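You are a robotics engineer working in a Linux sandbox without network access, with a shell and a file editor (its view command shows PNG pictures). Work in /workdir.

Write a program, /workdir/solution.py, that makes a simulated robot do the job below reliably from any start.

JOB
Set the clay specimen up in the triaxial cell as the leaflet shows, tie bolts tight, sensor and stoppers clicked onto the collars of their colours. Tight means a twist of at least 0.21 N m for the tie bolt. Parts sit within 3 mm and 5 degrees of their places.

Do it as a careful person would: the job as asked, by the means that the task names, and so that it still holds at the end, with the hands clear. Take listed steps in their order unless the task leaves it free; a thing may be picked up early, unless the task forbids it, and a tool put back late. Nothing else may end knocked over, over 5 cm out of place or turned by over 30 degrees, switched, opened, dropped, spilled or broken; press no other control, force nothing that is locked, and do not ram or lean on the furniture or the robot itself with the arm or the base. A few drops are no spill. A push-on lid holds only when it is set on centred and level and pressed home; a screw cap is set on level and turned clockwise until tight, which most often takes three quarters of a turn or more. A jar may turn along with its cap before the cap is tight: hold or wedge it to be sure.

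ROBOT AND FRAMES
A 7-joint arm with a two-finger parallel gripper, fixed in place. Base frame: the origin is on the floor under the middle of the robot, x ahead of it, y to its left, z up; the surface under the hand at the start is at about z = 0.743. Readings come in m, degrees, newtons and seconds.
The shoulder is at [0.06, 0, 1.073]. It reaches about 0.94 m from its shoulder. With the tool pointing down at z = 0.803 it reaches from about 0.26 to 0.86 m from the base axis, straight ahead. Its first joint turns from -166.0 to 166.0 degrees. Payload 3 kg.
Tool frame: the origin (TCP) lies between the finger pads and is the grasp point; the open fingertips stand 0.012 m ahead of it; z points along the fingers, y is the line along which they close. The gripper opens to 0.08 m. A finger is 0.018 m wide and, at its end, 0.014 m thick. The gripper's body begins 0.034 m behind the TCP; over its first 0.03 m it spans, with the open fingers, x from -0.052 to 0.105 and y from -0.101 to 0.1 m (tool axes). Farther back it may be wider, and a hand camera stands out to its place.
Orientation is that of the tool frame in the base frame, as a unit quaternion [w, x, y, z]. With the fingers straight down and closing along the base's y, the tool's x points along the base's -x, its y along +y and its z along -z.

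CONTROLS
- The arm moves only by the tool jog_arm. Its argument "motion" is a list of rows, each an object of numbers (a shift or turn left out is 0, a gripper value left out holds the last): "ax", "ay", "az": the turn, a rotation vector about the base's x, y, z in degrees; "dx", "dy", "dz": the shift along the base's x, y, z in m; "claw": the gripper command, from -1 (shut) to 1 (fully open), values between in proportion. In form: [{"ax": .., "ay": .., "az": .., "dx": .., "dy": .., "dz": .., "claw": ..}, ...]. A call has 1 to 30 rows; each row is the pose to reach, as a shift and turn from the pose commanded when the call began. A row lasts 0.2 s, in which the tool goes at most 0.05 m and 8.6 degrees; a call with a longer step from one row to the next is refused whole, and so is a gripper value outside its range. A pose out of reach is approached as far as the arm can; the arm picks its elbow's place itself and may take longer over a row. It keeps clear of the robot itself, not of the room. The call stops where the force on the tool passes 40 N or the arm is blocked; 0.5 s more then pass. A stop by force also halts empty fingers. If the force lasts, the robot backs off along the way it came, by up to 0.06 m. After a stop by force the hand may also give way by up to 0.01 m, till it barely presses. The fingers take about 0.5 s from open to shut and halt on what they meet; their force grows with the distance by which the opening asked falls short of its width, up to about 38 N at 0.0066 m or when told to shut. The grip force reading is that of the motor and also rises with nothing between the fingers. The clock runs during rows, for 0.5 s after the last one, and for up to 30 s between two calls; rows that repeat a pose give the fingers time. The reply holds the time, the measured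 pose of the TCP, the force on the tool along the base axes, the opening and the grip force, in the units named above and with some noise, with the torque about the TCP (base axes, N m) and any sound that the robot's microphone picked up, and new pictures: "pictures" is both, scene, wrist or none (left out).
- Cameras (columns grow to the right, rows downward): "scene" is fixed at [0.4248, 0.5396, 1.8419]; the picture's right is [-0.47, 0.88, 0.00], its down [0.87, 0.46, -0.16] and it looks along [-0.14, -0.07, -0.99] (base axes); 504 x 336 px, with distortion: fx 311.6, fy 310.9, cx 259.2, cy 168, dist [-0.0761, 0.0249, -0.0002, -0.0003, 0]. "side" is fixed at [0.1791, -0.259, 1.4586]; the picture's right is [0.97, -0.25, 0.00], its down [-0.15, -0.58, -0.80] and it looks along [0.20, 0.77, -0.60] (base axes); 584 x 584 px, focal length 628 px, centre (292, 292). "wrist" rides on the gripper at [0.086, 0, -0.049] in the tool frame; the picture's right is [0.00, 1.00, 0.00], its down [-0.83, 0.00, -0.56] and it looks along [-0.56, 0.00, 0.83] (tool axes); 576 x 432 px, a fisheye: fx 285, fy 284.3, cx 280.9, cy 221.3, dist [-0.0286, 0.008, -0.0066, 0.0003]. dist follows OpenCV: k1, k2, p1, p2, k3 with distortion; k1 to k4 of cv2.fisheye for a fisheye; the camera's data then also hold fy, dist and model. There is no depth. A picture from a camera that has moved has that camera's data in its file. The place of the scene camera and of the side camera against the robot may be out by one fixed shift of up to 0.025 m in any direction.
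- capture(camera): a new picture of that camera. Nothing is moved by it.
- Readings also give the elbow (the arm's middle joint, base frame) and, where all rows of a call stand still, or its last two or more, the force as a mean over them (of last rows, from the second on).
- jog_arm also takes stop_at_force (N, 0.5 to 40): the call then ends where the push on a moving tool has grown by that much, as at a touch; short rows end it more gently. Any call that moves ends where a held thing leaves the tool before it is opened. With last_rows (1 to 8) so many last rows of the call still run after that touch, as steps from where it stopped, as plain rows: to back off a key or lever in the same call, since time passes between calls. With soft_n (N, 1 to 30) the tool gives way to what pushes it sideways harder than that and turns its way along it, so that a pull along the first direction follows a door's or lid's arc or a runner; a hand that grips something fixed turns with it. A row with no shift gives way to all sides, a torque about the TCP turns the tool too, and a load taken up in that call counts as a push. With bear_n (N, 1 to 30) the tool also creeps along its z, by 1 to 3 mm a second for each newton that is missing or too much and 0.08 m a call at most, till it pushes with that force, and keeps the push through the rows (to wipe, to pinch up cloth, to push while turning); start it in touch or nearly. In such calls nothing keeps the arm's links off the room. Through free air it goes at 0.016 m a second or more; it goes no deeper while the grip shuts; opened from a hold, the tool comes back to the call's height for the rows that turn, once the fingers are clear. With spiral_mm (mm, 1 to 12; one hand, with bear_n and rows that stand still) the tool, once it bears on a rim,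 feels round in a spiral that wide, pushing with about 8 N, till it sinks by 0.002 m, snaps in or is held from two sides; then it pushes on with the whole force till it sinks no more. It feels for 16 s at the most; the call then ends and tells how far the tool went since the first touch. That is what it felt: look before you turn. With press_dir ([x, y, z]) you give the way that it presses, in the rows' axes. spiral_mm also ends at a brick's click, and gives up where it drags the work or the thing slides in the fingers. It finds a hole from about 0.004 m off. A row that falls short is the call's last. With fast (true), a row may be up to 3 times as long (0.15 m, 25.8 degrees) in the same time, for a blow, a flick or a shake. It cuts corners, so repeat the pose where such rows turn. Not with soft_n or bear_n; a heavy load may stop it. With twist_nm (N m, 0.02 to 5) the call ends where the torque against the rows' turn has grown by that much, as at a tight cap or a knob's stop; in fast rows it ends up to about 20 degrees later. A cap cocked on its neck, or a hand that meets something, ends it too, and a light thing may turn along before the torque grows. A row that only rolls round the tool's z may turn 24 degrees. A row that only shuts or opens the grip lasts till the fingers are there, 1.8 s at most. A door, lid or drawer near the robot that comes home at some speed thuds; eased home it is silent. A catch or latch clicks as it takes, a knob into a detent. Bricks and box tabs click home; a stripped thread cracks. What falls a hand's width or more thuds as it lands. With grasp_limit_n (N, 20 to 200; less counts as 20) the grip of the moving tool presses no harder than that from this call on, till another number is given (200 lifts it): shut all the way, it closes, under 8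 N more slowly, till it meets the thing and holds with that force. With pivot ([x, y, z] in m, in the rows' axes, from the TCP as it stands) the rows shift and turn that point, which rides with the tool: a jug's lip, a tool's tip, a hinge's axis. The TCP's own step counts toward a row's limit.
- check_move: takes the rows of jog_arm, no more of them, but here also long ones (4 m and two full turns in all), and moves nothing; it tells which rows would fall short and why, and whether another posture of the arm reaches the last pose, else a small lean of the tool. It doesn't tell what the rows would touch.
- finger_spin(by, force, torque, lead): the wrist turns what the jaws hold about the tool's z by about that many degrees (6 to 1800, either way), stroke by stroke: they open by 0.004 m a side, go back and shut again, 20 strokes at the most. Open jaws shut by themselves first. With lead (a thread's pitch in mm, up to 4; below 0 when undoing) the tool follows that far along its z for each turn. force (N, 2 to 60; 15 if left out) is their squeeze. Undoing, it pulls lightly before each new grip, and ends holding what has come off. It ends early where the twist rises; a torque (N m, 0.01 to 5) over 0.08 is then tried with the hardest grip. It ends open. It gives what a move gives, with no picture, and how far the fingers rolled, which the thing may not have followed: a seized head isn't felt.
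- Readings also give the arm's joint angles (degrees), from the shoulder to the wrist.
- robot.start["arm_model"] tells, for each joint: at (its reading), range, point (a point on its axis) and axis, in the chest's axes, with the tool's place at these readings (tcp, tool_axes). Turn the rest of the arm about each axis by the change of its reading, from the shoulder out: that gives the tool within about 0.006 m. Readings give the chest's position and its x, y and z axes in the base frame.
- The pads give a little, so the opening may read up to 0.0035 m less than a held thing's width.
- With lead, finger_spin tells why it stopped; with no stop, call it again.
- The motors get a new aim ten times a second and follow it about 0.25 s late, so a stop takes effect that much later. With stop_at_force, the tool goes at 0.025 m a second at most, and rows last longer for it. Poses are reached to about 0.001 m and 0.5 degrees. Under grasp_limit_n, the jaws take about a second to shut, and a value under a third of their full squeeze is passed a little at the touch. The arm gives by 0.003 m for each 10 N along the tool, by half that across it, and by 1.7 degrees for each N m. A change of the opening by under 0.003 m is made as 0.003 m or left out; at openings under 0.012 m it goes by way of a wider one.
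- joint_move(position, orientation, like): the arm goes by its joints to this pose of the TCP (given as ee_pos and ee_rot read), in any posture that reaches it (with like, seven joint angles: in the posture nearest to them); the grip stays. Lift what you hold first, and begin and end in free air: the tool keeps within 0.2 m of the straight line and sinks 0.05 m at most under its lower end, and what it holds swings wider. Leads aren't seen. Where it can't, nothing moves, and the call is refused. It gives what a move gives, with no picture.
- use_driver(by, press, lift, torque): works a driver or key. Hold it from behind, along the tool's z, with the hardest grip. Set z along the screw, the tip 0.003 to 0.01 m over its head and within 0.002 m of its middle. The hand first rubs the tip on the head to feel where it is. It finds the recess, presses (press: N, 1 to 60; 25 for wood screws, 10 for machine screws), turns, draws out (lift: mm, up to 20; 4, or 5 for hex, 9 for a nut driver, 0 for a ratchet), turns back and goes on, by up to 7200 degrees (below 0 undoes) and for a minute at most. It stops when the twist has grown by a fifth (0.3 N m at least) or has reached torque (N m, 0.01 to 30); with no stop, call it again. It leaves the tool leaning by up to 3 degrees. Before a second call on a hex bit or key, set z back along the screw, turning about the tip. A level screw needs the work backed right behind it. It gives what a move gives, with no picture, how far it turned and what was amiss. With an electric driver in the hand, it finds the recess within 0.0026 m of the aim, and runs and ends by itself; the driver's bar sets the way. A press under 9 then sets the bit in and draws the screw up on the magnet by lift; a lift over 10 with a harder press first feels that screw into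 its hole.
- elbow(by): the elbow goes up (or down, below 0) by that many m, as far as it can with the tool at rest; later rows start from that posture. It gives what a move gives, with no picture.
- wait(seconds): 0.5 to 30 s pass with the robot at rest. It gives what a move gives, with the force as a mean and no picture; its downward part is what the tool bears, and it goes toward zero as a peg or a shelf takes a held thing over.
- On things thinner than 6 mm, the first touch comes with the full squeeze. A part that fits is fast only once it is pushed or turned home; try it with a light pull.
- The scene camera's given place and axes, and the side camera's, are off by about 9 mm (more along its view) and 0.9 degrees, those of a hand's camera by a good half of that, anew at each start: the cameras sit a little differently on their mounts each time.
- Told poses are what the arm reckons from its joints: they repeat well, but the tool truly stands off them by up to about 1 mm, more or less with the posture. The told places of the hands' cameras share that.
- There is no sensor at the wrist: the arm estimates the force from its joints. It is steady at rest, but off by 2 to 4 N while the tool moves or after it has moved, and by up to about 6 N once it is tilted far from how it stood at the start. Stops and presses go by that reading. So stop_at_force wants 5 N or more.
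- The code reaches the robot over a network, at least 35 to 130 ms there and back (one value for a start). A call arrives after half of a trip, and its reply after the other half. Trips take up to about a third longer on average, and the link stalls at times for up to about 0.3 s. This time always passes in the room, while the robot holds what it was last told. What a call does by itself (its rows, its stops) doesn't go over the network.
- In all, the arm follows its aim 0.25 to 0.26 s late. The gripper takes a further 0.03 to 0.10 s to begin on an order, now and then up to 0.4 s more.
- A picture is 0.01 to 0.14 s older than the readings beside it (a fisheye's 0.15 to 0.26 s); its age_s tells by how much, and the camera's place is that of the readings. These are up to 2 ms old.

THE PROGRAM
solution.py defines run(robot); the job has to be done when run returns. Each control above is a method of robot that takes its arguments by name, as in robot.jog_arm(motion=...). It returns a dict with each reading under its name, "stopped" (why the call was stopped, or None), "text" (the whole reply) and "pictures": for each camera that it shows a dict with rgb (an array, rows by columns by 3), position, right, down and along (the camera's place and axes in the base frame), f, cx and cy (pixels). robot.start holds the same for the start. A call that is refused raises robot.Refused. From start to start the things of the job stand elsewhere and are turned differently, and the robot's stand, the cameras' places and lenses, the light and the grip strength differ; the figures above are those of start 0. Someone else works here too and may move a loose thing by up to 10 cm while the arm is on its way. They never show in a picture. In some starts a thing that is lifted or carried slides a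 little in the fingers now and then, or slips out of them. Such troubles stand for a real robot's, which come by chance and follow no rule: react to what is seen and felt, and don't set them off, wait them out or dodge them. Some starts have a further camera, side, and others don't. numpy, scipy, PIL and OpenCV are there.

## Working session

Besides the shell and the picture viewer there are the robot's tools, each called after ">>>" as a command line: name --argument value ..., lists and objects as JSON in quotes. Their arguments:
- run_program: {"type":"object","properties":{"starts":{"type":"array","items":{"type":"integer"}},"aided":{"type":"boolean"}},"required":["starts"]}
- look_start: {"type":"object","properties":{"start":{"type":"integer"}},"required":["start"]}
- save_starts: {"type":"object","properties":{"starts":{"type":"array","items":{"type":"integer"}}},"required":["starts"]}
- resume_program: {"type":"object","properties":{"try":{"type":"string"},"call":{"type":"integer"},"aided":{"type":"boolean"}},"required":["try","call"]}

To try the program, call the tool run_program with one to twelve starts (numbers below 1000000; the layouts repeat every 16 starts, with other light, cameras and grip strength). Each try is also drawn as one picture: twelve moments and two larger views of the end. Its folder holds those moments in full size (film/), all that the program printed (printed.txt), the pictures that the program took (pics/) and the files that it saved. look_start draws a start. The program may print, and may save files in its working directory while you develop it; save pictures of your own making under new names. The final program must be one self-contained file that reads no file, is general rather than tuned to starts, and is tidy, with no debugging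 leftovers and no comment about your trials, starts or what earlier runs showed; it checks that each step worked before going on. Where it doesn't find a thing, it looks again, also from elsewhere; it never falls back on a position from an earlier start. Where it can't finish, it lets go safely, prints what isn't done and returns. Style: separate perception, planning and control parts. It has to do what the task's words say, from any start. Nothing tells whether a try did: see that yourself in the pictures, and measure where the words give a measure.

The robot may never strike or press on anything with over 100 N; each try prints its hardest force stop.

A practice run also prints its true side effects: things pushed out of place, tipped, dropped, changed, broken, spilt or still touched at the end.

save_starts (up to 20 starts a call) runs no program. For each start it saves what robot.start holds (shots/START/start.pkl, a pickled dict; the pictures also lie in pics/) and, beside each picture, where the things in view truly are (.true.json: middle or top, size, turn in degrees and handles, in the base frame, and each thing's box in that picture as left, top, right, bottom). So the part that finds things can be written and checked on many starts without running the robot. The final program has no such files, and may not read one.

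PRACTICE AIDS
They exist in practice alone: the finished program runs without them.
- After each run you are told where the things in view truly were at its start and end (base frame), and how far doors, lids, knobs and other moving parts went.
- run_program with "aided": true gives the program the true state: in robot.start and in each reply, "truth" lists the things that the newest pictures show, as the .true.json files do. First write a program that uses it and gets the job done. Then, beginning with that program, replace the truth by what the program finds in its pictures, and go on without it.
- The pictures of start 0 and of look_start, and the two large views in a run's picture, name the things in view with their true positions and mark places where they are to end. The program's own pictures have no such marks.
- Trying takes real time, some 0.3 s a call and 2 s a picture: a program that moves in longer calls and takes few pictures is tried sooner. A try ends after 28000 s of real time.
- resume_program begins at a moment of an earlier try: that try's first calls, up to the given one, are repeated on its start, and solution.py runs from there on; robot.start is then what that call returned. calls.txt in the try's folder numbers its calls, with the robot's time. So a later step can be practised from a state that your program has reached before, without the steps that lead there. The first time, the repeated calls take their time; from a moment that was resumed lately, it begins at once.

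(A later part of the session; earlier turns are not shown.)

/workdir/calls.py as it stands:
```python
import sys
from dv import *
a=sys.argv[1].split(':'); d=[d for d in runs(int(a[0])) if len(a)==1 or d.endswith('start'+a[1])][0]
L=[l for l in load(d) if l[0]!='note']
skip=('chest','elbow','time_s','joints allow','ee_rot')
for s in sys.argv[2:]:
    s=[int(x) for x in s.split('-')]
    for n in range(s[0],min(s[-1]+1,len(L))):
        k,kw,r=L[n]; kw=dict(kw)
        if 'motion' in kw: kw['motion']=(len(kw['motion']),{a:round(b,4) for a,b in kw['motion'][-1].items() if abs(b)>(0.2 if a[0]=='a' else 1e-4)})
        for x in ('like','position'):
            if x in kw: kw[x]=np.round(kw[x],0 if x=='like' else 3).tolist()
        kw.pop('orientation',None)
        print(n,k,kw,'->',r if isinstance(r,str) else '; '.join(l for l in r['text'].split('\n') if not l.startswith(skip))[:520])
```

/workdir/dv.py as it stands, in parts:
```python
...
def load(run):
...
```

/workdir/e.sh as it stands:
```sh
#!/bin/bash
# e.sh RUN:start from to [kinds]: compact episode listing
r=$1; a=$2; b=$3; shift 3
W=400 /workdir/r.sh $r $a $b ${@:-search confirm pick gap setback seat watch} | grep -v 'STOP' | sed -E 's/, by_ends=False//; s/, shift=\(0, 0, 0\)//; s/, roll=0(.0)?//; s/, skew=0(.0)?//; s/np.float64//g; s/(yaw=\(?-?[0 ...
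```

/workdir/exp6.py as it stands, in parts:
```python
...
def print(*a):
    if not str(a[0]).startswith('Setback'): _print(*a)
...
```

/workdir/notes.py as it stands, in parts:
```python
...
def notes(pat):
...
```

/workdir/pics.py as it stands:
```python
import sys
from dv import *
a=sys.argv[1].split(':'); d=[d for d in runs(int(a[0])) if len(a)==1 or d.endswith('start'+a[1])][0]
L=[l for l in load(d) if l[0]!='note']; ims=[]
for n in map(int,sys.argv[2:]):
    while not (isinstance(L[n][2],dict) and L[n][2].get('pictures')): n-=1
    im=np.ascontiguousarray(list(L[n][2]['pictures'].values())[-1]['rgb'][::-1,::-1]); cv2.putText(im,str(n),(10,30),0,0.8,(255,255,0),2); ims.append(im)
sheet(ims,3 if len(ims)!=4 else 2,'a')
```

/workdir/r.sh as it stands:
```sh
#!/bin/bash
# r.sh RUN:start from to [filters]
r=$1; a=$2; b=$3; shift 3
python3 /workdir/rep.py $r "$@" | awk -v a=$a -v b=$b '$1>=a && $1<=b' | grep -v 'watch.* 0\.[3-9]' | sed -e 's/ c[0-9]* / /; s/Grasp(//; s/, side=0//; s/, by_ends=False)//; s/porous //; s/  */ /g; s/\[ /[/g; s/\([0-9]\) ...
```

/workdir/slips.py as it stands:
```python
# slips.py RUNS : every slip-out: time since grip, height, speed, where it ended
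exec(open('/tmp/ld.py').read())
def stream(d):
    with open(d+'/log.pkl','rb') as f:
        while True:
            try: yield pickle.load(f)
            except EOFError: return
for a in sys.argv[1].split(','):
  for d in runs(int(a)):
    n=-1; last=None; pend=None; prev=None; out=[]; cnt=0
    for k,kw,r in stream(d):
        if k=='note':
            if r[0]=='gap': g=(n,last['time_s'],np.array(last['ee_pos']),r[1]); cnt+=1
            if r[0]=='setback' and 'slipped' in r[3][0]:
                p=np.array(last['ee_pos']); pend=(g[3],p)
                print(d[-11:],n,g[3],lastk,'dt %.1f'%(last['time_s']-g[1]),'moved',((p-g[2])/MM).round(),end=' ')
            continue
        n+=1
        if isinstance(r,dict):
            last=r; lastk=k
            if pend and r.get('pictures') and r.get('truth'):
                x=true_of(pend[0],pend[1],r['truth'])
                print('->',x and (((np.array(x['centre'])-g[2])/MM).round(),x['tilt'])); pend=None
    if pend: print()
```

```bash
cd /workdir && ./e.sh 28:66 60 161 search likeliest tumbled confirm setback pick gap step set park | cut -c1-220 | head -50; python3 slips.py 28
```

```text
67 t179 step set the lower disc in 
69 t185 pick lower disc yaw=(345), pitch=0, hold=3.2, co [24 46 -0 97 0 37 39]
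72 t190 confirm lower disc err [-0.4 0.2 0.8] tilt 0.0/0 0.961
74 t197 confirm lower disc err [-0.5 0.2 0.7] tilt 0.0/0 0.858
76 t200 gap lower disc 0.0367 22.8
79 t203 set lower disc [44 52 -0 82 -0 47 -56]
97 t235 step set the clay specimen in 
101 t243 pick clay specimen yaw=(60), pitch=20, hold=60, cos [68 73 -2 49 -2 39 9]
104 t248 confirm clay specimen err [0.4 0.3 0.5] tilt 0.0/0 0.97
106 t252 confirm clay specimen err [0.4 0.4 0.6] tilt 0.0/0 0.923
108 t255 gap clay specimen 0.0377 17.9
111 t258 set clay specimen [38 51 3 73 18 64 -122]
113 t262 SB clay specimen slipped out of the fingers
113 t262 step check the cell 
124 t279 likeliest clay specimen err [0.2 0.2 0.6] tilt 90.0/90 0.922
124 t279 search clay specimen err [0.2 0.2 0.6] tilt 90.0/90 0.922 None
130 t294 step set the clay specimen in 
130 t294 SB hand has no room at the clay specimen
130 t294 step check the cell 
134 t314 step set the clay specimen in 
134 t314 SB hand has no room at the clay specimen
134 t314 step check the cell 
138 t334 step set the clay specimen in 
138 t334 SB hand has no room at the clay specimen
138 t334 step check the cell 
142 t353 step set the clay specimen in 
142 t353 SB hand has no room at the clay specimen
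142 t353 step check the cell 
146 t374 step set the clay specimen in 
146 t374 SB hand has no room at the clay specimen
146 t374 step check the cell 
150 t393 step set the clay specimen in 
150 t393 SB hand has no room at the clay specimen
150 t393 step check the cell 
154 t413 step set the clay specimen in 
154 t413 SB hand has no room at the clay specimen
154 t413 step check the cell 
028_start62 144 upper porous disc joint_move dt 9.5 moved [-134.  -10.  127.] -> (array([-132.,  -10.,  -30.]), 0)
028_start66 113 clay specimen joint_move dt 7.2 moved [-17. -41.  46.] -> (array([-56.,  19., -44.]), 90)
```

```bash
cd /workdir && python3 pics.py 28:60 111 && cp tmp/a.png tmp/b.png && python3 calls.py 28:66 108-124 | cut -c1-200; python3 pics.py 28:66 118 120 122 124; ls runs/028_start62; tail -5 runs/028_start62/printed.txt; tail -3 runs/028_start62/calls.txt
```

```text
108 jog_arm {'motion': (4, {'claw': -1.0}), 'grasp_limit_n': 20} -> ee_pos: [0.3932, 0.7826, 0.7945]; ft_force: [0.8, -0.5, -1.1]; mean force: [0.71, -0.52, -1.03]; wrist_torque: [0.15, -0.01, 0.05]; 
109 jog_arm {'motion': (2, {}), 'pictures': 'wrist'} -> ee_pos: [0.3932, 0.7826, 0.7945]; ft_force: [0.6, -0.6, -1.1]; mean force: [0.68, -0.54, -1.04]; wrist_torque: [0.15, 0.0, 0.05]; finger_gap: 0.
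110 jog_arm {'motion': (2, {'dz': 0.015})} -> ee_pos: [0.3932, 0.7824, 0.8089]; ft_force: [1.3, -0.1, -2.3]; wrist_torque: [0.04, 0.18, 0.01]; finger_gap: 0.0377; gripper_force: 18.9; joint angles: [6
111 jog_arm {'motion': (2, {}), 'pictures': 'wrist'} -> ee_pos: [0.3933, 0.7826, 0.8091]; ft_force: [1.1, -0.3, -2.4]; mean force: [1.08, -0.33, -2.39]; wrist_torque: [0.07, 0.17, 0.02]; finger_gap: 0
112 jog_arm {'motion': (2, {'dz': 0.02})} -> ee_pos: [0.3932, 0.7827, 0.8287]; ft_force: [0.3, 0.2, -2.6]; wrist_torque: [0.19, 0.04, 0.0]; finger_gap: 0.0377; gripper_force: 18.5; joint angles: [67.3
113 joint_move {'position': [0.369, 0.727, 0.84], 'like': [68.0, 52.0, -1.0, 81.0, -4.0, 27.0, 11.0]} -> ee_pos: [0.3758, 0.7418, 0.8403]; ft_force: [-0.4, 0.4, 0.2]; wrist_torque: [0.08, -0.07, 0.02]
114 jog_arm {'motion': (1, {'dz': 0.01})} -> ee_pos: [0.3756, 0.7417, 0.8485]; ft_force: [1.0, -0.8, -1.7]; wrist_torque: [0.14, 0.11, -0.16]; finger_gap: 0.0; gripper_force: 1.8; joint angles: [67.3,
115 jog_arm {'motion': (4, {'claw': 1.0})} -> ee_pos: [0.3756, 0.7418, 0.8486]; ft_force: [1.0, -0.8, -1.6]; mean force: [0.87, -0.78, -1.5]; wrist_torque: [0.13, 0.1, -0.17]; finger_gap: 0.08; grippe
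116 joint_move {'position': [0.396, 0.741, 0.874], 'like': [67.0, 59.0, -1.0, 57.0, -4.0, 55.0, -25.0]} -> ee_pos: [0.3962, 0.7407, 0.8739]; ft_force: [0.6, 0.1, -1.3]; wrist_torque: [0.02, 0.05, -0.0
117 joint_move {'position': [0.399, 0.718, 0.911], 'like': [67.0, 65.0, -2.0, 38.0, -3.0, 79.0, -61.0]} -> ee_pos: [0.3989, 0.7174, 0.911]; ft_force: [0.4, 0.9, -0.8]; wrist_torque: [-0.01, 0.25, 0.01
118 jog_arm {'motion': (2, {}), 'pictures': 'wrist'} -> ee_pos: [0.3988, 0.7174, 0.9107]; ft_force: [0.5, 1.1, -0.9]; mean force: [0.55, 1.11, -0.87]; wrist_torque: [0.03, 0.23, -0.04]; finger_gap: 0.
119 joint_move {'position': [0.383, 0.71, 0.911], 'like': [67.0, 61.0, -1.0, 46.0, -2.0, 78.0, -30.0]} -> ee_pos: [0.3836, 0.7095, 0.9111]; ft_force: [-0.1, 0.3, -0.8]; wrist_torque: [0.14, 0.12, 0.03
120 jog_arm {'motion': (2, {}), 'pictures': 'wrist'} -> ee_pos: [0.3838, 0.7094, 0.9107]; ft_force: [-0.2, 0.3, -0.8]; mean force: [-0.05, 0.39, -0.78]; wrist_torque: [0.14, 0.11, 0.04]; finger_gap: 0
121 joint_move {'position': [0.351, 0.721, 0.911], 'like': [67.0, 59.0, 1.0, 48.0, 2.0, 77.0, 30.0]} -> ee_pos: [0.3514, 0.7205, 0.9117]; ft_force: [1.0, 0.5, -0.4]; wrist_torque: [-0.05, 0.08, -0.16]
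122 jog_arm {'motion': (2, {}), 'pictures': 'wrist'} -> ee_pos: [0.3513, 0.7204, 0.9113]; ft_force: [1.0, 0.4, -0.6]; mean force: [0.98, 0.33, -0.59]; wrist_torque: [-0.04, 0.12, -0.19]; finger_gap: 0
123 joint_move {'position': [0.343, 0.745, 0.911], 'like': [67.0, 64.0, 2.0, 40.0, 3.0, 77.0, 76.0]} -> ee_pos: [0.3426, 0.7453, 0.9109]; ft_force: [1.2, 0.2, 0.2]; wrist_torque: [0.03, 0.19, 0.1]; fi
124 jog_arm {'motion': (2, {}), 'pictures': 'wrist'} -> ee_pos: [0.3426, 0.7448, 0.9105]; ft_force: [1.4, 0.1, 0.4]; mean force: [1.39, 0.14, 0.25]; wrist_torque: [0.03, 0.24, 0.07]; finger_gap: 0.08;
log.pkl
pics
printed.txt
solution.py
Setback while trying to set the tie bolt 3 in: the hand has no room at the tie bolt 3.
Setback while trying to set the tie bolt 3 in: the hand has no room at the tie bolt 3.
Setback while trying to set the tie bolt 3 in: the hand has no room at the tie bolt 3.
Setback while trying to set the tie bolt 3 in: the hand has no room at the tie bolt 3.
Gave up: 8 tries to set the tie bolt 3 in failed.tail: cannot open 'runs/028_start62/calls.txt' for reading: No such file or directory
```

View /workdir/tmp/b.png

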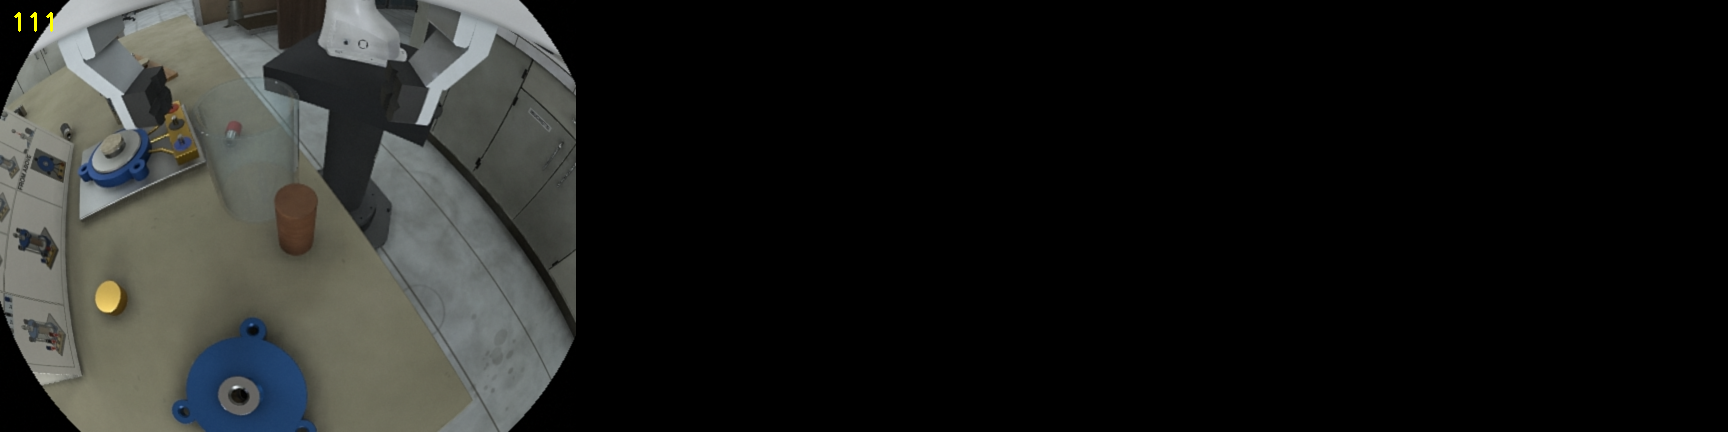

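View /workdir/tmp/a.png

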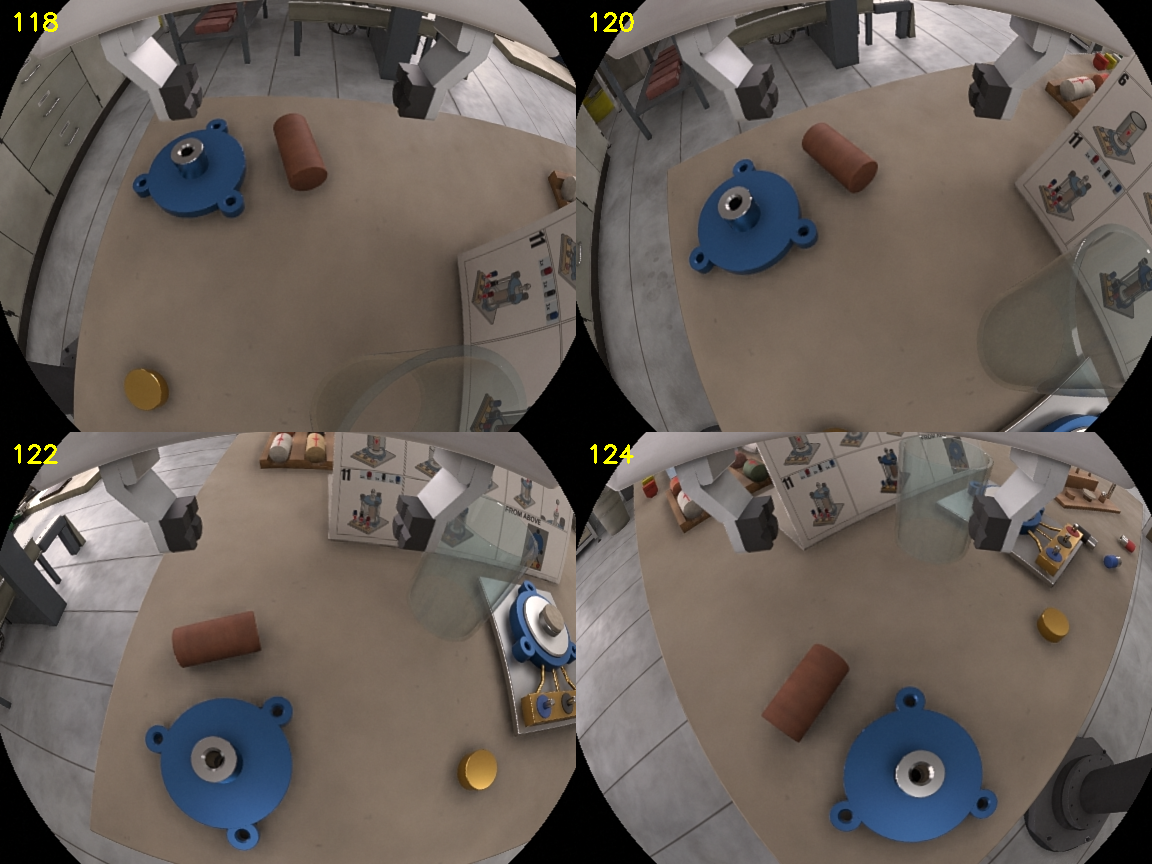

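```bash
cd /workdir && cat runs/028_start62/printed.txt | cut -c1-150; ./e.sh 28:62 140 700 search setback pick park step | cut -c1-170 | head -70
```

```text
Setback while trying to set the upper porous disc in: the upper porous disc slipped out of the fingers.
Setback while trying to set the upper porous disc in: the upper porous disc had left its place.
Setback while trying to set the tie bolt 3 in: the tie bolt 3 does not sit right.
Setback while trying to set the tie bolt 3 in: the tie bolt 3 had left its place.
Setback while trying to set the tie bolt 3 in: the hand has no room at the tie bolt 3.
Setback while trying to set the tie bolt 3 in: the hand has no room at the tie bolt 3.
Setback while trying to set the tie bolt 3 in: the hand has no room at the tie bolt 3.
Setback while trying to set the tie bolt 3 in: the hand has no room at the tie bolt 3.
Setback while trying to set the tie bolt 3 in: the hand has no room at the tie bolt 3.
Setback while trying to set the tie bolt 3 in: the hand has no room at the tie bolt 3.
Gave up: 8 tries to set the tie bolt 3 in failed.
144 t311 SB upper porous disc slipped out of the fingers
144 t311 step check the cell 
153 t325 search upper disc err [0.1 -1.3 -0.8] tilt 0.0/0 0.914 None
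157 t332 step set the upper disc in 
159 t337 pick upper disc yaw=(30), pitch=0, hold=3.2, cos [43 39 -0 115 0 26 13]
162 t342 SB upper porous disc had left its place
162 t342 step check the cell 
171 t358 search upper disc err [0.2 -1.4 -0.8] tilt 0.0/0 0.93 None
175 t365 step set the upper disc in 
177 t368 pick upper disc yaw=(120), pitch=0, hold=3.2, co [52 38 -0 116 0 26 -68]
204 t411 step set the top platen in 
206 t415 pick top platen yaw=(45), pitch=0, hold=9 [79 36 -0 120 0 24 34]
233 t454 step set the cell wall in 
235 t459 pick cell wall yaw=(60), pitch=20, hold=118, side=-1, c [80 62 -4 58 -5 41 22]
265 t518 step set the cell head in 
267 t523 pick cell head yaw=(90), pitch=0, hold=31, cost [88 58 -0 73 -0 49 -2]
295 t568 step set the tie bolt 1 in 
301 t586 pick tie bolt 1 yaw=(345), pitch=0, hold=168.5, [42 47 -0 70 -0 63 57]
334 t649 step set the tie bolt 2 in 
340 t667 pick tie bolt 2 yaw=(345), pitch=0, hold=168.5, [37 51 -0 62 -0 67 52]
372 t723 step set the tie bolt 3 in 
378 t737 pick tie bolt 3 yaw=(30), pitch=0, hold=168.5, c [33 59 -0 49 -0 72 3]
430 t851 SB tie bolt 3 does not sit right
430 t851 step check the cell 
430 t851 step set the tie bolt 3 in 
436 t867 pick tie bolt 3 yaw=(240), pitch=0, hold=168.5, [59 23 -0 107 -0 50 -181]
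439 t877 SB tie bolt 3 had left its place
439 t877 step check the cell 
450 t895 search tie bolt 3 err [-0.3 -0.4 -0.4] tilt 7.2/7 0.745 None
450 t895 step set the tie bolt 3 in 
450 t895 SB hand has no room at the tie bolt 3
450 t895 step check the cell 
450 t895 step set the tie bolt 3 in 
450 t895 SB hand has no room at the tie bolt 3
450 t895 step check the cell 
450 t895 step set the tie bolt 3 in 
450 t895 SB hand has no room at the tie bolt 3
450 t895 step check the cell 
450 t895 step set the tie bolt 3 in 
450 t895 SB hand has no room at the tie bolt 3
450 t895 step check the cell 
450 t895 step set the tie bolt 3 in 
450 t895 SB hand has no room at the tie bolt 3
450 t895 step check the cell 
450 t895 step set the tie bolt 3 in 
450 t895 SB hand has no room at the tie bolt 3
450 t895 step check the cell 
```

```bash
cd /workdir && ./e.sh 28:62 372 450 confirm pick gap set slid down seat setback 'in hand' base | cut -c1-150 | head -70; python3 pics.py 28:62 388 393 395 397 428 430 2>&1 | tail -1
```

```text
372 t723 base cell base err [0.7 -0.2 0 ] tilt 0.0/0 yaw 0.2 0.798 moved [-0.6 0.4 0 ] 0.0
372 t723 seat tie bolt 2 err [0.2 -0.4 -0.5] tilt 0.4/0 0.776 [0.4 0.4 0.5] 0.393
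372 t723 step set the tie bolt 3 in 
378 t737 pick tie bolt 3 yaw=(30), pitch=0, hold=168.5, c [33 59 -0 49 -0 72 3]
381 t743 confirm tie bolt 3 err [0.1 -1 -0 ] tilt 1.7/1 0.843
383 t746 confirm tie bolt 3 err [0 -1 -0] tilt 1.9/1 0.773
385 t748 gap tie bolt 3 0.0272 30.2
388 t752 set tie bolt 3 [58 22 1 110 1 47 -16]
400 t771 down tie bolt 3 [0 -0.1 -0.4] False [-1.8, 3.4, -0.8]
403 t781 down tie bolt 3 [-0.2 0.7 3.9] True [-1.8, 1.5, 0.8]
408 t795 down tie bolt 3 [-0.3 0.8 4.3] True [-3.6, 4.7, 1.0]
413 t809 down tie bolt 3 [0.6 0 8.8] True [-1.5, 2.0, 0.0]
418 t824 down tie bolt 3 [-0 1.3 5.1] True [-1.8, 4.5, -0.2]
423 t838 down tie bolt 3 [-0 -0.2 -0.9] False [-3.7, 0.4, 0.1]
430 t851 base cell base err [0.9 -0.9 0 ] tilt 0.0/0 yaw -0.1 0.741 moved [0.4 -0.8 0 ] 0.0
430 t851 seat tie bolt 3 err [-0 10.6 6.8] tilt 1.1/7 0.324 [-2.1 4.6 1.8] 1.15
430 t851 SB tie bolt 3 does not sit right
430 t851 step set the tie bolt 3 in 
436 t867 pick tie bolt 3 yaw=(240), pitch=0, hold=168.5, [59 23 -0 107 -0 50 -181]
439 t877 confirm tie bolt 3 err [0.8 12.9 6.8] tilt 1.2/7 0.163
439 t877 SB tie bolt 3 had left its place
450 t895 step set the tie bolt 3 in 
450 t895 SB hand has no room at the tie bolt 3
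450 t895 step set the tie bolt 3 in 
450 t895 SB hand has no room at the tie bolt 3
450 t895 step set the tie bolt 3 in 
450 t895 SB hand has no room at the tie bolt 3
450 t895 step set the tie bolt 3 in 
450 t895 SB hand has no room at the tie bolt 3
450 t895 step set the tie bolt 3 in 
450 t895 SB hand has no room at the tie bolt 3
450 t895 step set the tie bolt 3 in 
450 t895 SB hand has no room at the tie bolt 3
```

View /workdir/tmp/a.png

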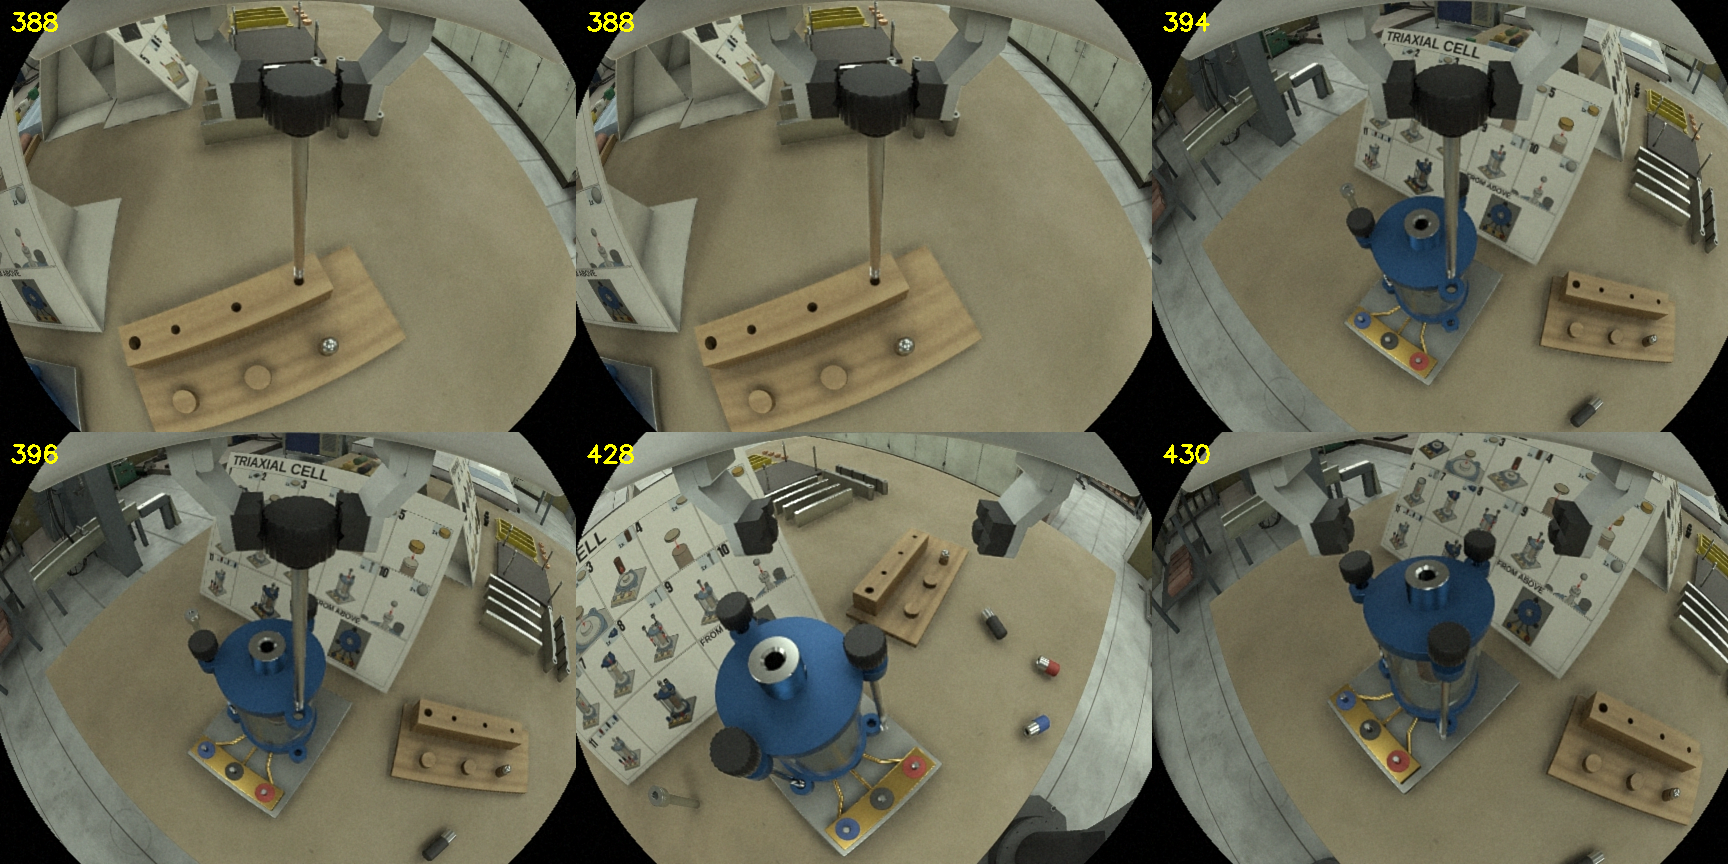

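```bash
cd /workdir && cat dv.py | head -60; cat notes.py; python3 calls.py 28:62 398-425 | cut -c1-330 | sed -E 's/joint angles.*//; s/wrist_torque/wt/; s/mean force: \[[^]]*\]; //' | head -30
```

```text
import pickle,cv2,numpy as np,glob,json
from geo import *
def sheet(ims,cols,name,scale=1):
    ims=[cv2.resize(np.ascontiguousarray(i),None,fx=scale,fy=scale,interpolation=cv2.INTER_CUBIC if scale>1 else cv2.INTER_AREA) for i in ims]
    h=max(i.shape[0] for i in ims); w=max(i.shape[1] for i in ims)
    rows=(len(ims)+cols-1)//cols; S=np.zeros((rows*h,cols*w,3),np.uint8)
    for k,i in enumerate(ims): S[k//cols*h:k//cols*h+i.shape[0],k%cols*w:k%cols*w+i.shape[1]]=i if i.ndim==3 else i[...,None]
    cv2.imwrite(f'/workdir/tmp/{name}.png',S[:,:,::-1])
def load(run):
    if isinstance(run,int): run=glob.glob(f'/workdir/runs/{run:03d}_*')[0]
    L=[]
    with open(run+'/log.pkl','rb') as f:
        while True:
            try: n,kw,r=pickle.load(f)
            except EOFError: break
            if isinstance(r,dict) and r.get('pictures'):
                for p in r['pictures'].values(): p['rgb']=cv2.imdecode(p['rgb'],1)
            L.append((n,kw,r))
    return L
def draw(view,rgb,items,scale=3,pad=14,box=None,gain=1.0,hidden=()):
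    im=cv2.resize(np.clip(rgb*gain,0,255).astype(np.uint8),None,fx=scale,fy=scale,interpolation=cv2.INTER_CUBIC); allp=[]
    for k,(shape,T) in enumerate(items):
        Ti=np.linalg.inv(T); P,_=shape.outline(Ti[:3,:3]@view.eye+Ti[:3,3],2.5*view.pixel_size(T[:3,3])); P=P@T[:3,:3].T+T[:3,3]
        allp.append(view.project(P)); uv=view.project(P[view.shows(P,hidden)])
        for u in (uv+0.5)*scale-0.5: cv2.circle(im,(int(round(u[0])),int(round(u[1]))),0 if scale<3 else 1,[(0,255,0),(255,0,255),(255,255,0),(0,255,255)][k%4],-1)
    if box=='all': return im[::-1,::-1]
    a=np.vstack(allp); lo=np.maximum(a.min(0)-pad,0)*scale; hi=np.maximum((a.max(0)+pad)*scale,lo+5)
    im=im[int(lo[1]):int(hi[1]),int(lo[0]):int(hi[0])][::-1,::-1]
    return im if im.size else np.zeros((5,5,3),np.uint8)
def truths(L):
    d={}
    for n,k,r in L:
        if isinstance(r,dict):
            t=r.get('truth') or []
            for x in (t['things'] if isinstance(t,dict) else t):
                if not any(np.linalg.norm(np.array(y['centre'])-x['centre'])<0.01 for y in d.setdefault(x['name'],[])): d[x['name']].append(x)
    return d
def runs(*ns): return [d for n in ns for d in sorted(glob.glob(f'/workdir/runs/{n:03d}_*'),key=lambda s:int(s.split('start')[1]))]
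# notes(runpattern) -> {dir: [(call, time, note)]} cached without pictures
import glob,os,pickle
def notes(pat):
    out={}
    os.makedirs('/tmp/N',exist_ok=True)
    for d in sorted(glob.glob('/workdir/runs/'+pat)):
        c='/tmp/N/'+os.path.basename(d)
        if not os.path.exists(c):
            if not os.path.exists(d+'/log.pkl'): continue
            L=[]; n=-1; t=0
            with open(d+'/log.pkl','rb') as f:
                while True:
                    try: k,kw,r=pickle.load(f)
                    except EOFError: break
                    if k=='note': L.append((n,t,r))
                    else:
                        n+=1
                        if isinstance(r,dict): t=r['time_s']
            pickle.dump(L,open(c,'wb'))
        out[os.path.basename(d)]=pickle.load(open(c,'rb'))
    return out
398 jog_arm {'motion': (2, {}), 'pictures': 'wrist'} -> ee_pos: [0.3894, 0.538, 1.091]; ft_force: [-1.3, 2.1, 0.4]; wt: [-0.29, -0.23, 0.08]; finger_gap: 0.027; gripper_force: 30.0; 
399 jog_arm {'motion': (1, {'dx': 0.0007, 'dy': -0.0007, 'az': 0.5044})} -> ee_pos: [0.3903, 0.5371, 1.09]; ft_force: [-2.2, 2.3, -0.4]; wt: [-0.21, -0.12, 0.03]; finger_gap: 0.027; gripper_force: 30.1; 
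400 jog_arm {'motion': (12, {'dx': -0.0002, 'dy': 0.0002, 'dz': -0.0191, 'az': -0.3006}), 'stop_at_force': 7} -> ee_pos: [0.3901, 0.5372, 1.0715]; ft_force: [-1.8, 3.4, -0.8]; wt: [-0.35, -0.07, 0.07]; finger_gap: 0.027; gripper_force: 29.9; 
401 jog_arm {'motion': (1, {'dy': 0.0001})} -> ee_pos: [0.3901, 0.5373, 1.0714]; ft_force: [-1.9, 3.4, -0.9]; wt: [-0.35, -0.07, 0.07]; finger_gap: 0.027; gripper_force: 30.1; 
402 jog_arm {'motion': (30, {'dz': -0.1165}), 'stop_at_force': 7} -> ee_pos: [0.3902, 0.537, 0.9554]; ft_force: [-2.6, 2.5, 0.9]; wt: [-0.26, -0.15, 0.0]; finger_gap: 0.0269; gripper_force: 30.0; 
403 jog_arm {'motion': (11, {'dx': -0.0001, 'dy': 0.0003, 'dz': -0.0165, 'ax': -0.3137, 'az': -0.2986}), 'stop_at_force': 7} -> ee_pos: [0.3899, 0.538, 0.9438]; ft_force: [-1.8, 1.5, 0.8]; wt: [-0.12, -0.13, -0.06]; finger_gap: 0.0269; gripper_force: 29.7; 
404 jog_arm {'motion': (17, {'dz': 0.132})} -> ee_pos: [0.3896, 0.5375, 1.0764]; ft_force: [-0.4, 1.3, -1.8]; wt: [-0.09, -0.1, -0.11]; finger_gap: 0.0269; gripper_force: 29.6; 
405 jog_arm {'motion': (1, {'dy': -0.0018, 'ay': 0.2849})} -> ee_pos: [0.3894, 0.5366, 1.0758]; ft_force: [0.1, 1.4, -1.4]; wt: [-0.25, -0.01, -0.07]; finger_gap: 0.0269; gripper_force: 29.6; 
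406 jog_arm {'motion': (30, {'dx': 0.0002, 'dy': -0.0009, 'dz': -0.117, 'ay': 0.2757}), 'stop_at_force': 7} -> ee_pos: [0.3896, 0.5352, 0.959]; ft_force: [-1.9, 1.7, -1.0]; wt: [-0.24, -0.25, 0.17]; finger_gap: 0.0269; gripper_force: 30.0; 
407 jog_arm {'motion': (1, {'dz': -0.0039}), 'stop_at_force': 7} -> ee_pos: [0.3898, 0.5355, 0.9547]; ft_force: [-1.1, 1.4, -1.1]; wt: [-0.08, -0.08, 0.04]; finger_gap: 0.0269; gripper_force: 30.1; 
408 jog_arm {'motion': (10, {'dx': -0.0002, 'dy': 0.0002, 'dz': -0.0158}), 'stop_at_force': 7} -> ee_pos: [0.3893, 0.5365, 0.9442]; ft_force: [-3.6, 4.7, 1.0]; wt: [-0.12, -0.35, 0.03]; finger_gap: 0.0269; gripper_force: 29.8; 
409 jog_arm {'motion': (17, {'dz': 0.132})} -> ee_pos: [0.3903, 0.5345, 1.0767]; ft_force: [-2.6, 0.7, -1.9]; wt: [-0.21, -0.13, -0.03]; finger_gap: 0.0269; gripper_force: 30.4; 
410 jog_arm {'motion': (1, {'dx': 0.0002, 'dy': 0.0045})} -> ee_pos: [0.3895, 0.5399, 1.0762]; ft_force: [-1.5, 0.9, -2.9]; wt: [-0.41, -0.16, 0.04]; finger_gap: 0.0269; gripper_force: 29.5; 
411 jog_arm {'motion': (30, {'dx': 0.001, 'dy': -0.0009, 'dz': -0.1174, 'ax': 0.3181}), 'stop_at_force': 7} -> ee_pos: [0.3911, 0.5388, 0.9592]; ft_force: [-2.1, 1.5, 0.3]; wt: [-0.2, -0.13, 0.11]; finger_gap: 0.0269; gripper_force: 30.3; 
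412 jog_arm {'motion': (1, {'dz': -0.0039}), 'stop_at_force': 7} -> ee_pos: [0.3909, 0.5387, 0.9547]; ft_force: [-2.2, 2.0, -1.8]; wt: [-0.28, -0.13, 0.04]; finger_gap: 0.0269; gripper_force: 30.3; 
413 jog_arm {'motion': (10, {'dx': -0.0004, 'dy': 0.0003, 'dz': -0.0158}), 'stop_at_force': 7} -> ee_pos: [0.3911, 0.539, 0.9487]; ft_force: [-1.5, 2.0, 0.0]; wt: [-0.4, -0.11, 0.1]; finger_gap: 0.0269; gripper_force: 30.1; 
414 jog_arm {'motion': (17, {'dz': 0.132})} -> ee_pos: [0.3905, 0.5388, 1.0806]; ft_force: [-2.0, 1.7, -1.5]; wt: [-0.19, -0.25, -0.19]; finger_gap: 0.0269; gripper_force: 30.3; 
415 jog_arm {'motion': (1, {'dx': -0.0014, 'dy': -0.0047})} -> ee_pos: [0.3897, 0.5348, 1.0801]; ft_force: [-2.9, 3.4, -0.7]; wt: [-0.29, -0.19, 0.03]; finger_gap: 0.0269; gripper_force: 29.3; 
416 jog_arm {'motion': (30, {'dx': -0.0005, 'dy': -0.0007, 'dz': -0.1174, 'ax': -0.4439}), 'stop_at_force': 7} -> ee_pos: [0.3893, 0.5337, 0.9627]; ft_force: [-3.7, 2.8, -1.1]; wt: [-0.39, -0.41, 0.1]; finger_gap: 0.0269; gripper_force: 29.8; 
417 jog_arm {'motion': (2, {'dz': -0.0078}), 'stop_at_force': 7} -> ee_pos: [0.389, 0.5338, 0.9554]; ft_force: [-3.8, 2.2, -2.3]; wt: [-0.21, -0.41, 0.02]; finger_gap: 0.0269; gripper_force: 30.4; 
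418 jog_arm {'motion': (11, {'dx': 0.0001, 'dy': 0.0003, 'dz': -0.0165, 'ay': 0.4927}), 'stop_at_force': 7} -> ee_pos: [0.3891, 0.5354, 0.945]; ft_force: [-1.8, 4.5, -0.2]; wt: [-0.31, -0.17, 0.18]; finger_gap: 0.0269; gripper_force: 29.1; 
419 jog_arm {'motion': (17, {'dz': 0.132})} -> ee_pos: [0.3886, 0.5339, 1.077]; ft_force: [-1.4, 3.4, -2.1]; wt: [-0.44, -0.16, -0.01]; finger_gap: 0.0269; gripper_force: 29.6; 
420 jog_arm {'motion': (1, {'dx': 0.0024, 'dy': 0.0067})} -> ee_pos: [0.3914, 0.5401, 1.0771]; ft_force: [-0.5, 3.1, 0.1]; wt: [-0.56, -0.18, 0.04]; finger_gap: 0.0269; gripper_force: 30.4; 
421 jog_arm {'motion': (30, {'dx': -0.0004, 'dy': 0.0005, 'dz': -0.1183}), 'stop_at_force': 7} -> ee_pos: [0.391, 0.5409, 0.9583]; ft_force: [-2.4, 0.1, -0.7]; wt: [0.01, -0.23, 0.13]; finger_gap: 0.0269; gripper_force: 30.2; 
422 jog_arm {'motion': (1, {'dz': -0.0039}), 'stop_at_force': 7} -> ee_pos: [0.3912, 0.5406, 0.9549]; ft_force: [-2.8, 0.6, 0.1]; wt: [-0.2, -0.29, 0.02]; finger_gap: 0.0269; gripper_force: 29.9; 
423 jog_arm {'motion': (11, {'dx': -0.0002, 'dz': -0.016}), 'stop_at_force': 7} -> ee_pos: [0.391, 0.5404, 0.939]; ft_force: [-3.7, 0.4, 0.1]; wt: [-0.41, -0.11, 0.06]; finger_gap: 0.0269; gripper_force: 29.7; 
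424 jog_arm {'motion': (4, {'claw': 0.0048})} -> ee_pos: [0.3913, 0.5414, 0.939]; ft_force: [-2.5, 2.4, 0.0]; wt: [-0.29, -0.18, 0.01]; finger_gap: 0.0399; gripper_force: 0.0; 
425 jog_arm {'motion': (4, {'dz': 0.04})} -> ee_pos: [0.3912, 0.5408, 0.9786]; ft_force: [-2.2, 2.1, -1.3]; wt: [-0.32, -0.25, -0.06]; finger_gap: 0.0399; gripper_force: 0.0; 
```

```bash
cd /workdir && cat > /tmp/b1.py <<'E'
import sys,pickle,numpy as np
sys.path.insert(0,'/workdir')
np.set_printoptions(precision=1,suppress=True,linewidth=200)
def log(d):
    n=-1
    with open('/workdir/runs/'+d+'/log.pkl','rb') as f:
        while True:
            try: k,kw,r=pickle.load(f)
            except EOFError: break
            if k!='note': n+=1
            yield n,k,kw,r
if __name__=='__main__':
  for n,k,kw,r in log('028_start62'):
    if n==400 and k!='note':
        t=r['truth']; t=t['things'] if isinstance(t,dict) else t
        for x in t:
            if x['name'] in('cell base','cell head','tie bolt'): print(x)
E
python3 /tmp/b1.py | cut -c1-600; cat turns.py
```

```text
{'name': 'cell head', 'centre': [0.38, 0.59, 0.917], 'size': [0.132, 0.13, 0.042], 'yaw': -170.0, 'tilt': 0, 'foot_top_z': [0.896, 0.938]}
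{'name': 'tie bolt', 'centre': [0.426, 0.64, 0.854], 'size': [0.028, 0.028, 0.176], 'yaw': -90.0, 'tilt': 0, 'foot_top_z': [0.766, 0.942]}
{'name': 'tie bolt', 'centre': [0.32, 0.621, 0.854], 'size': [0.028, 0.028, 0.176], 'yaw': 68.0, 'tilt': 0, 'foot_top_z': [0.766, 0.942]}
{'name': 'tie bolt', 'centre': [0.39, 0.539, 0.985], 'size': [0.028, 0.028, 0.176], 'yaw': 103.0, 'tilt': 1, 'foot_top_z': [0.897, 1.074]}
{'name': 'cell base', 'centre': [0.362, 0.586, 0.762], 'size': [0.16, 0.207, 0.046], 'yaw': -50.0, 'tilt': 0, 'foot_top_z': [0.739, 0.785]}
# bolt turn (mod 360) since engagement, after each torque stop and at the end
exec(open('/tmp/ld.py').read())
for a in sys.argv[1].split(','):
 for d in runs(int(a)):
  sp=None; tr=None; B={}; pos={}; y0={}; end={}
  with open(d+'/log.pkl','rb') as f:
    while True:
      try: k,kw,r=pickle.load(f)
      except EOFError: break
      if k=='note':
        if r[0] in('seat','gauge') and 'bolt' in r[1] and tr:
            p=apply(r[2],[0,0,.088]); x=true_of('tie bolt',p,tr)
            if x and np.linalg.norm(p-x['centre'])<.02:
                if r[0]=='seat': y0[r[1]]=x['yaw']; pos[r[1]]=p; B[r[1]]=[]
                elif sp and sp['stopped']: B[r[1]].append('%d'%wrap(y0[r[1]]-x['yaw']))
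            sp=None
        continue
      if isinstance(r,dict):
        tr=r.get('truth')
        if k=='finger_spin': sp=r
        for n,p in pos.items():
            x=tr and true_of('tie bolt',p,tr)
            if x and np.linalg.norm(p-x['centre'])<.02: end[n]=wrap(y0[n]-x['yaw'])
  if any(B.values()): print(d.split('/')[-1].replace('_start',':'),' | '.join(' '.join(v)+' end %d'%end[n] for n,v in B.items()))
```

```bash
cd /workdir && cat > /tmp/b2.py <<'E'
from b1 import *
for n,k,kw,r in log('028_start62'):
    if k=='note':
        if 388<=n<=425 and r[0] in('grip','in hand'): print('   note',r[0],[x for x in r[3] if np.size(x)<4], None if r[2] is None else (1000*r[2][:3,3],np.degrees(r[2][:2,2])))
        continue
    if 394<=n<=425:
        t=r['truth']; e=np.array(r['ee_pos'])*1000
        b=min((x for x in t if x['name']=='tie bolt'),key=lambda x:np.linalg.norm(np.array(x['centre'][:2])-e[:2]/1000))
        h=[x for x in t if x['name']=='cell head'][0]
        c=np.array(b['centre'])*1000
        print(n,e,c-e,b['tilt'],b['yaw'],h['centre'],h['yaw'],h['tilt'])
E
cd /tmp && python3 b2.py
```

```text
   note grip [53.44676524082012, 54.71168596474031, np.float64(92.9700412437587), array([-1.9, -0.3,  0.6]), 0.3390265366454387] None
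   note grip [53.44676524082012, 54.53400991095345, np.float64(92.9700412437587), array([-2.8, -0.4,  0.9]), 0.4449925399779997] None
   note in hand [0.7788158240915534] (array([718.4, 431.3, 797.1]), array([1.5, 1.4]))
394 [ 388.9  537.  1114. ] [  0.1   2.  -86. ] 1 103.0 [0.38, 0.59, 0.917] -170.0 0
   note grip [48.441816598594755, 49.46142779337532, np.float64(93.0061629823563), array([-3.8, -0.1,  0.4]), 1.175842803174101] None
   note grip [48.441816598594755, 50.247702218862884, np.float64(93.0061629823563), array([-5.2, -0.1,  0.7]), 1.4762565689829152] None
   note in hand [0.7212342017200633] (array([389. , 538. , 939.1]), array([-0. , -0.1]))
395 [ 390.3  537.7 1096.2] [ -0.3   1.3 -86.2] 1 103.0 [0.38, 0.59, 0.917] -170.0 0
396 [ 390.2  537.7 1096.4] [ -0.2   1.3 -86.4] 1 103.0 [0.38, 0.59, 0.917] -170.0 0
   note grip [97.00871612192977, 99.49093138822884, np.float64(185.33875618453186), array([-3.8, -0.1,  0.5]), 1.1372255704799084] None
   note grip [97.00871612192977, 100.60979115297098, np.float64(185.33875618453186), array([-4.9, -0.1,  0.7]), 1.374753834603123] None
   note in hand [0.7247796457788773] (array([390.3, 538.8, 921.8]), array([-0. , -0.1]))
397 [ 389.3  538.1 1090.8] [ -0.3   1.9 -85.8] 1 103.0 [0.38, 0.59, 0.917] -170.0 0
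398 [ 389.4  538.  1091. ] [ -0.4   2.  -86. ] 1 103.0 [0.38, 0.59, 0.917] -170.0 0
   note grip [145.02557296179185, 147.82422562370428, np.float64(278.084194771779), array([-3.8, -0.1,  0.5]), 1.1574131917875343] None
   note grip [145.02557296179185, 148.6107492891798, np.float64(278.084194771779), array([-3.3, -0.1,  0.5]), 0.933230990809998] None
   note in hand [0.715755160879295] (array([389.1, 539.2, 916.2]), array([-0. , -0.1]))
399 [ 390.3  537.1 1090. ] [ -0.3   0.9 -86. ] 1 104.0 [0.38, 0.59, 0.917] -170.0 0
400 [ 390.1  537.2 1071.5] [ -0.1   1.8 -86.5] 1 103.0 [0.38, 0.59, 0.917] -170.0 0
401 [ 390.1  537.3 1071.4] [ -0.1   1.7 -86.4] 1 103.0 [0.38, 0.59, 0.917] -170.0 0
402 [390.2 537.  955.4] [ -0.2   2.  -90.4] 1 107.0 [0.38, 0.59, 0.917] -170.0 0
403 [389.9 538.  943.8] [ -0.9   1.  -89.8] 0 106.0 [0.38, 0.59, 0.917] -170.0 0
404 [ 389.6  537.5 1076.4] [  0.4   1.5 -90.4] 0 106.0 [0.38, 0.59, 0.917] -170.0 0
405 [ 389.4  536.6 1075.8] [ -0.4   1.4 -89.8] 0 106.0 [0.38, 0.59, 0.917] -170.0 0
406 [389.6 535.2 959. ] [ -0.6   2.8 -90. ] 2 107.0 [0.38, 0.59, 0.917] -170.0 0
407 [389.8 535.5 954.7] [  0.2   2.5 -89.7] 2 107.0 [0.38, 0.59, 0.917] -170.0 0
408 [389.3 536.5 944.2] [ -0.3   2.5 -90.2] 0 108.0 [0.38, 0.589, 0.917] -170.0 0
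409 [ 390.3  534.5 1076.7] [ -0.3   2.5 -90.7] 0 108.0 [0.38, 0.589, 0.917] -170.0 0
410 [ 389.5  539.9 1076.2] [ -0.5   0.1 -91.2] 1 108.0 [0.38, 0.589, 0.917] -170.0 0
411 [391.1 538.8 959.2] [ -1.1  -1.8 -90.2] 3 108.0 [0.381, 0.59, 0.917] -170.0 0
412 [390.9 538.7 954.7] [ -0.9  -1.7 -90.7] 3 108.0 [0.381, 0.59, 0.917] -170.0 0
413 [391.1 539.  948.7] [ -1.1  -2.  -90.7] 3 108.0 [0.381, 0.59, 0.917] -169.0 0
414 [ 390.5  538.8 1080.6] [ -0.5   0.2 -90.6] 1 108.0 [0.381, 0.59, 0.917] -170.0 0
415 [ 389.7  534.8 1080.1] [  0.3   2.2 -91.1] 0 108.0 [0.381, 0.59, 0.917] -170.0 0
416 [389.3 533.7 962.7] [  0.7   4.3 -90.7] 2 108.0 [0.381, 0.589, 0.917] -170.0 0
417 [389.  533.8 955.4] [  1.    4.2 -90.4] 2 108.0 [0.381, 0.589, 0.917] -170.0 0
418 [389.1 535.4 945. ] [ -0.1   3.6 -91. ] 0 108.0 [0.381, 0.589, 0.917] -170.0 0
419 [ 388.6  533.9 1077. ] [  0.4   4.1 -92. ] 1 108.0 [0.381, 0.589, 0.917] -170.0 0
420 [ 391.4  540.1 1077.1] [ -0.4   0.9 -91.1] 2 108.0 [0.381, 0.589, 0.917] -170.0 0
421 [391.  540.9 958.3] [ -2.   -5.9 -91.3] 7 108.0 [0.381, 0.59, 0.917] -170.0 0
422 [391.2 540.6 954.9] [ -3.2  -6.6 -90.9] 7 108.0 [0.381, 0.59, 0.917] -170.0 0
423 [391.  540.4 939. ] [ -4.   -9.4 -90. ] 9 108.0 [0.381, 0.591, 0.917] -169.0 0
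424 [391.3 541.4 939. ] [ -3.3  -8.4 -91. ] 7 108.0 [0.381, 0.591, 0.917] -169.0 0
425 [391.2 540.8 978.6] [  -3.2   -7.8 -130.6] 7 108.0 [0.381, 0.591, 0.917] -169.0 0
```

```bash
cd /workdir && cat > /tmp/b3.py <<'E'
import sys; sys.path.insert(0,'/workdir')
from notes import notes
import collections
for pat in ('022*','023*','024*','025*','027*','028*'):
  for d,L in notes(pat).items():
    out=[];cur=None
    for n,t,r in L:
        if r[0]=='set' and 'bolt' in r[1]: cur=[]; out.append(cur)
        if r[0]=='down' and 'bolt' in r[1] and cur is not None: cur.append('%.0f'%r[3][0][2])
    if out: print(d[:3],d[9:],' | '.join(' '.join(c) for c in out))
E
python3 /tmp/b3.py
```

```text
022 10 -1 5 35 35 35 34 35 35 34 35 34 35 34 34 34 34 34 34 34 34 35 35 35 34 34 -0 | -0 8 -1 | -0 9 4 4 -0 | -1 8 -0
022 11 -1 9 4 -0 | -1 8 0 | -0 11 4 -0
022 12 -1 9 -0 | -1 9 -0 | -1 9 -0
022 13 -1 5 8 8 8 8 8 8 5 2 | -0 1 0 | -1 9 -0 | -1 8 -0
022 14 -2 10 -0 | -0 9 -0 | -1 8 -0
022 15 -2 8 0 | -1 9 -0 | -2 9 -0
022 6 -1 9 -0 | -1 9 -1 | -1 8 -0
022 8 -1 9 1 | -1 9 -0 | -1 9 -0
024 32 -2 1 | -1 0 | -1 0
024 33 -1 1 | -0 -0 | -1 -0
024 34 -1 -0 | -1 -1 | -1 -0 | -0 -0
024 35 -1 0 | -1 0 | 14 -1 0
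024 36 -1 -1 | -1 1 | 0 1
024 37 -1 1 | -1 0 | -2 -0
024 38 -0 0 | -2 0 | -2 0
024 39 -0 1 | -1 0 | -0 0
025 41  | -2 2 |  |  | 
025 43  | -1 -0 |  |  | -1 -0
025 46  | -1 1 |  | -1 0 |  | -1 1
025 47  | -1 0 |  |  | -0 1
025 49  | -1 0 |  | -0 2 |  | -0 -0
025 50  | -0 1 |  | -1 -0 |  | -1 0
027 52  |  |  | 16 16 -1 6 6 6 6 2
027 54  | -0 | -1 0 |  | -1 | -1 -1 | 
027 57  |  |  | -1 -0 | -1 4 4 -1
028 61 -2 0 | -1 1 | -1 0
028 62 -1 1 | -1 1 | -0 4 4 9 5 -1
028 63 -1 1 | -1 1 | -1 0
028 64 -2 1 | -1 -0 | -1 0
028 65 -1 1 | -1 1 | -1 0
028 67 -0 1 | -1 0 | -2 1
```

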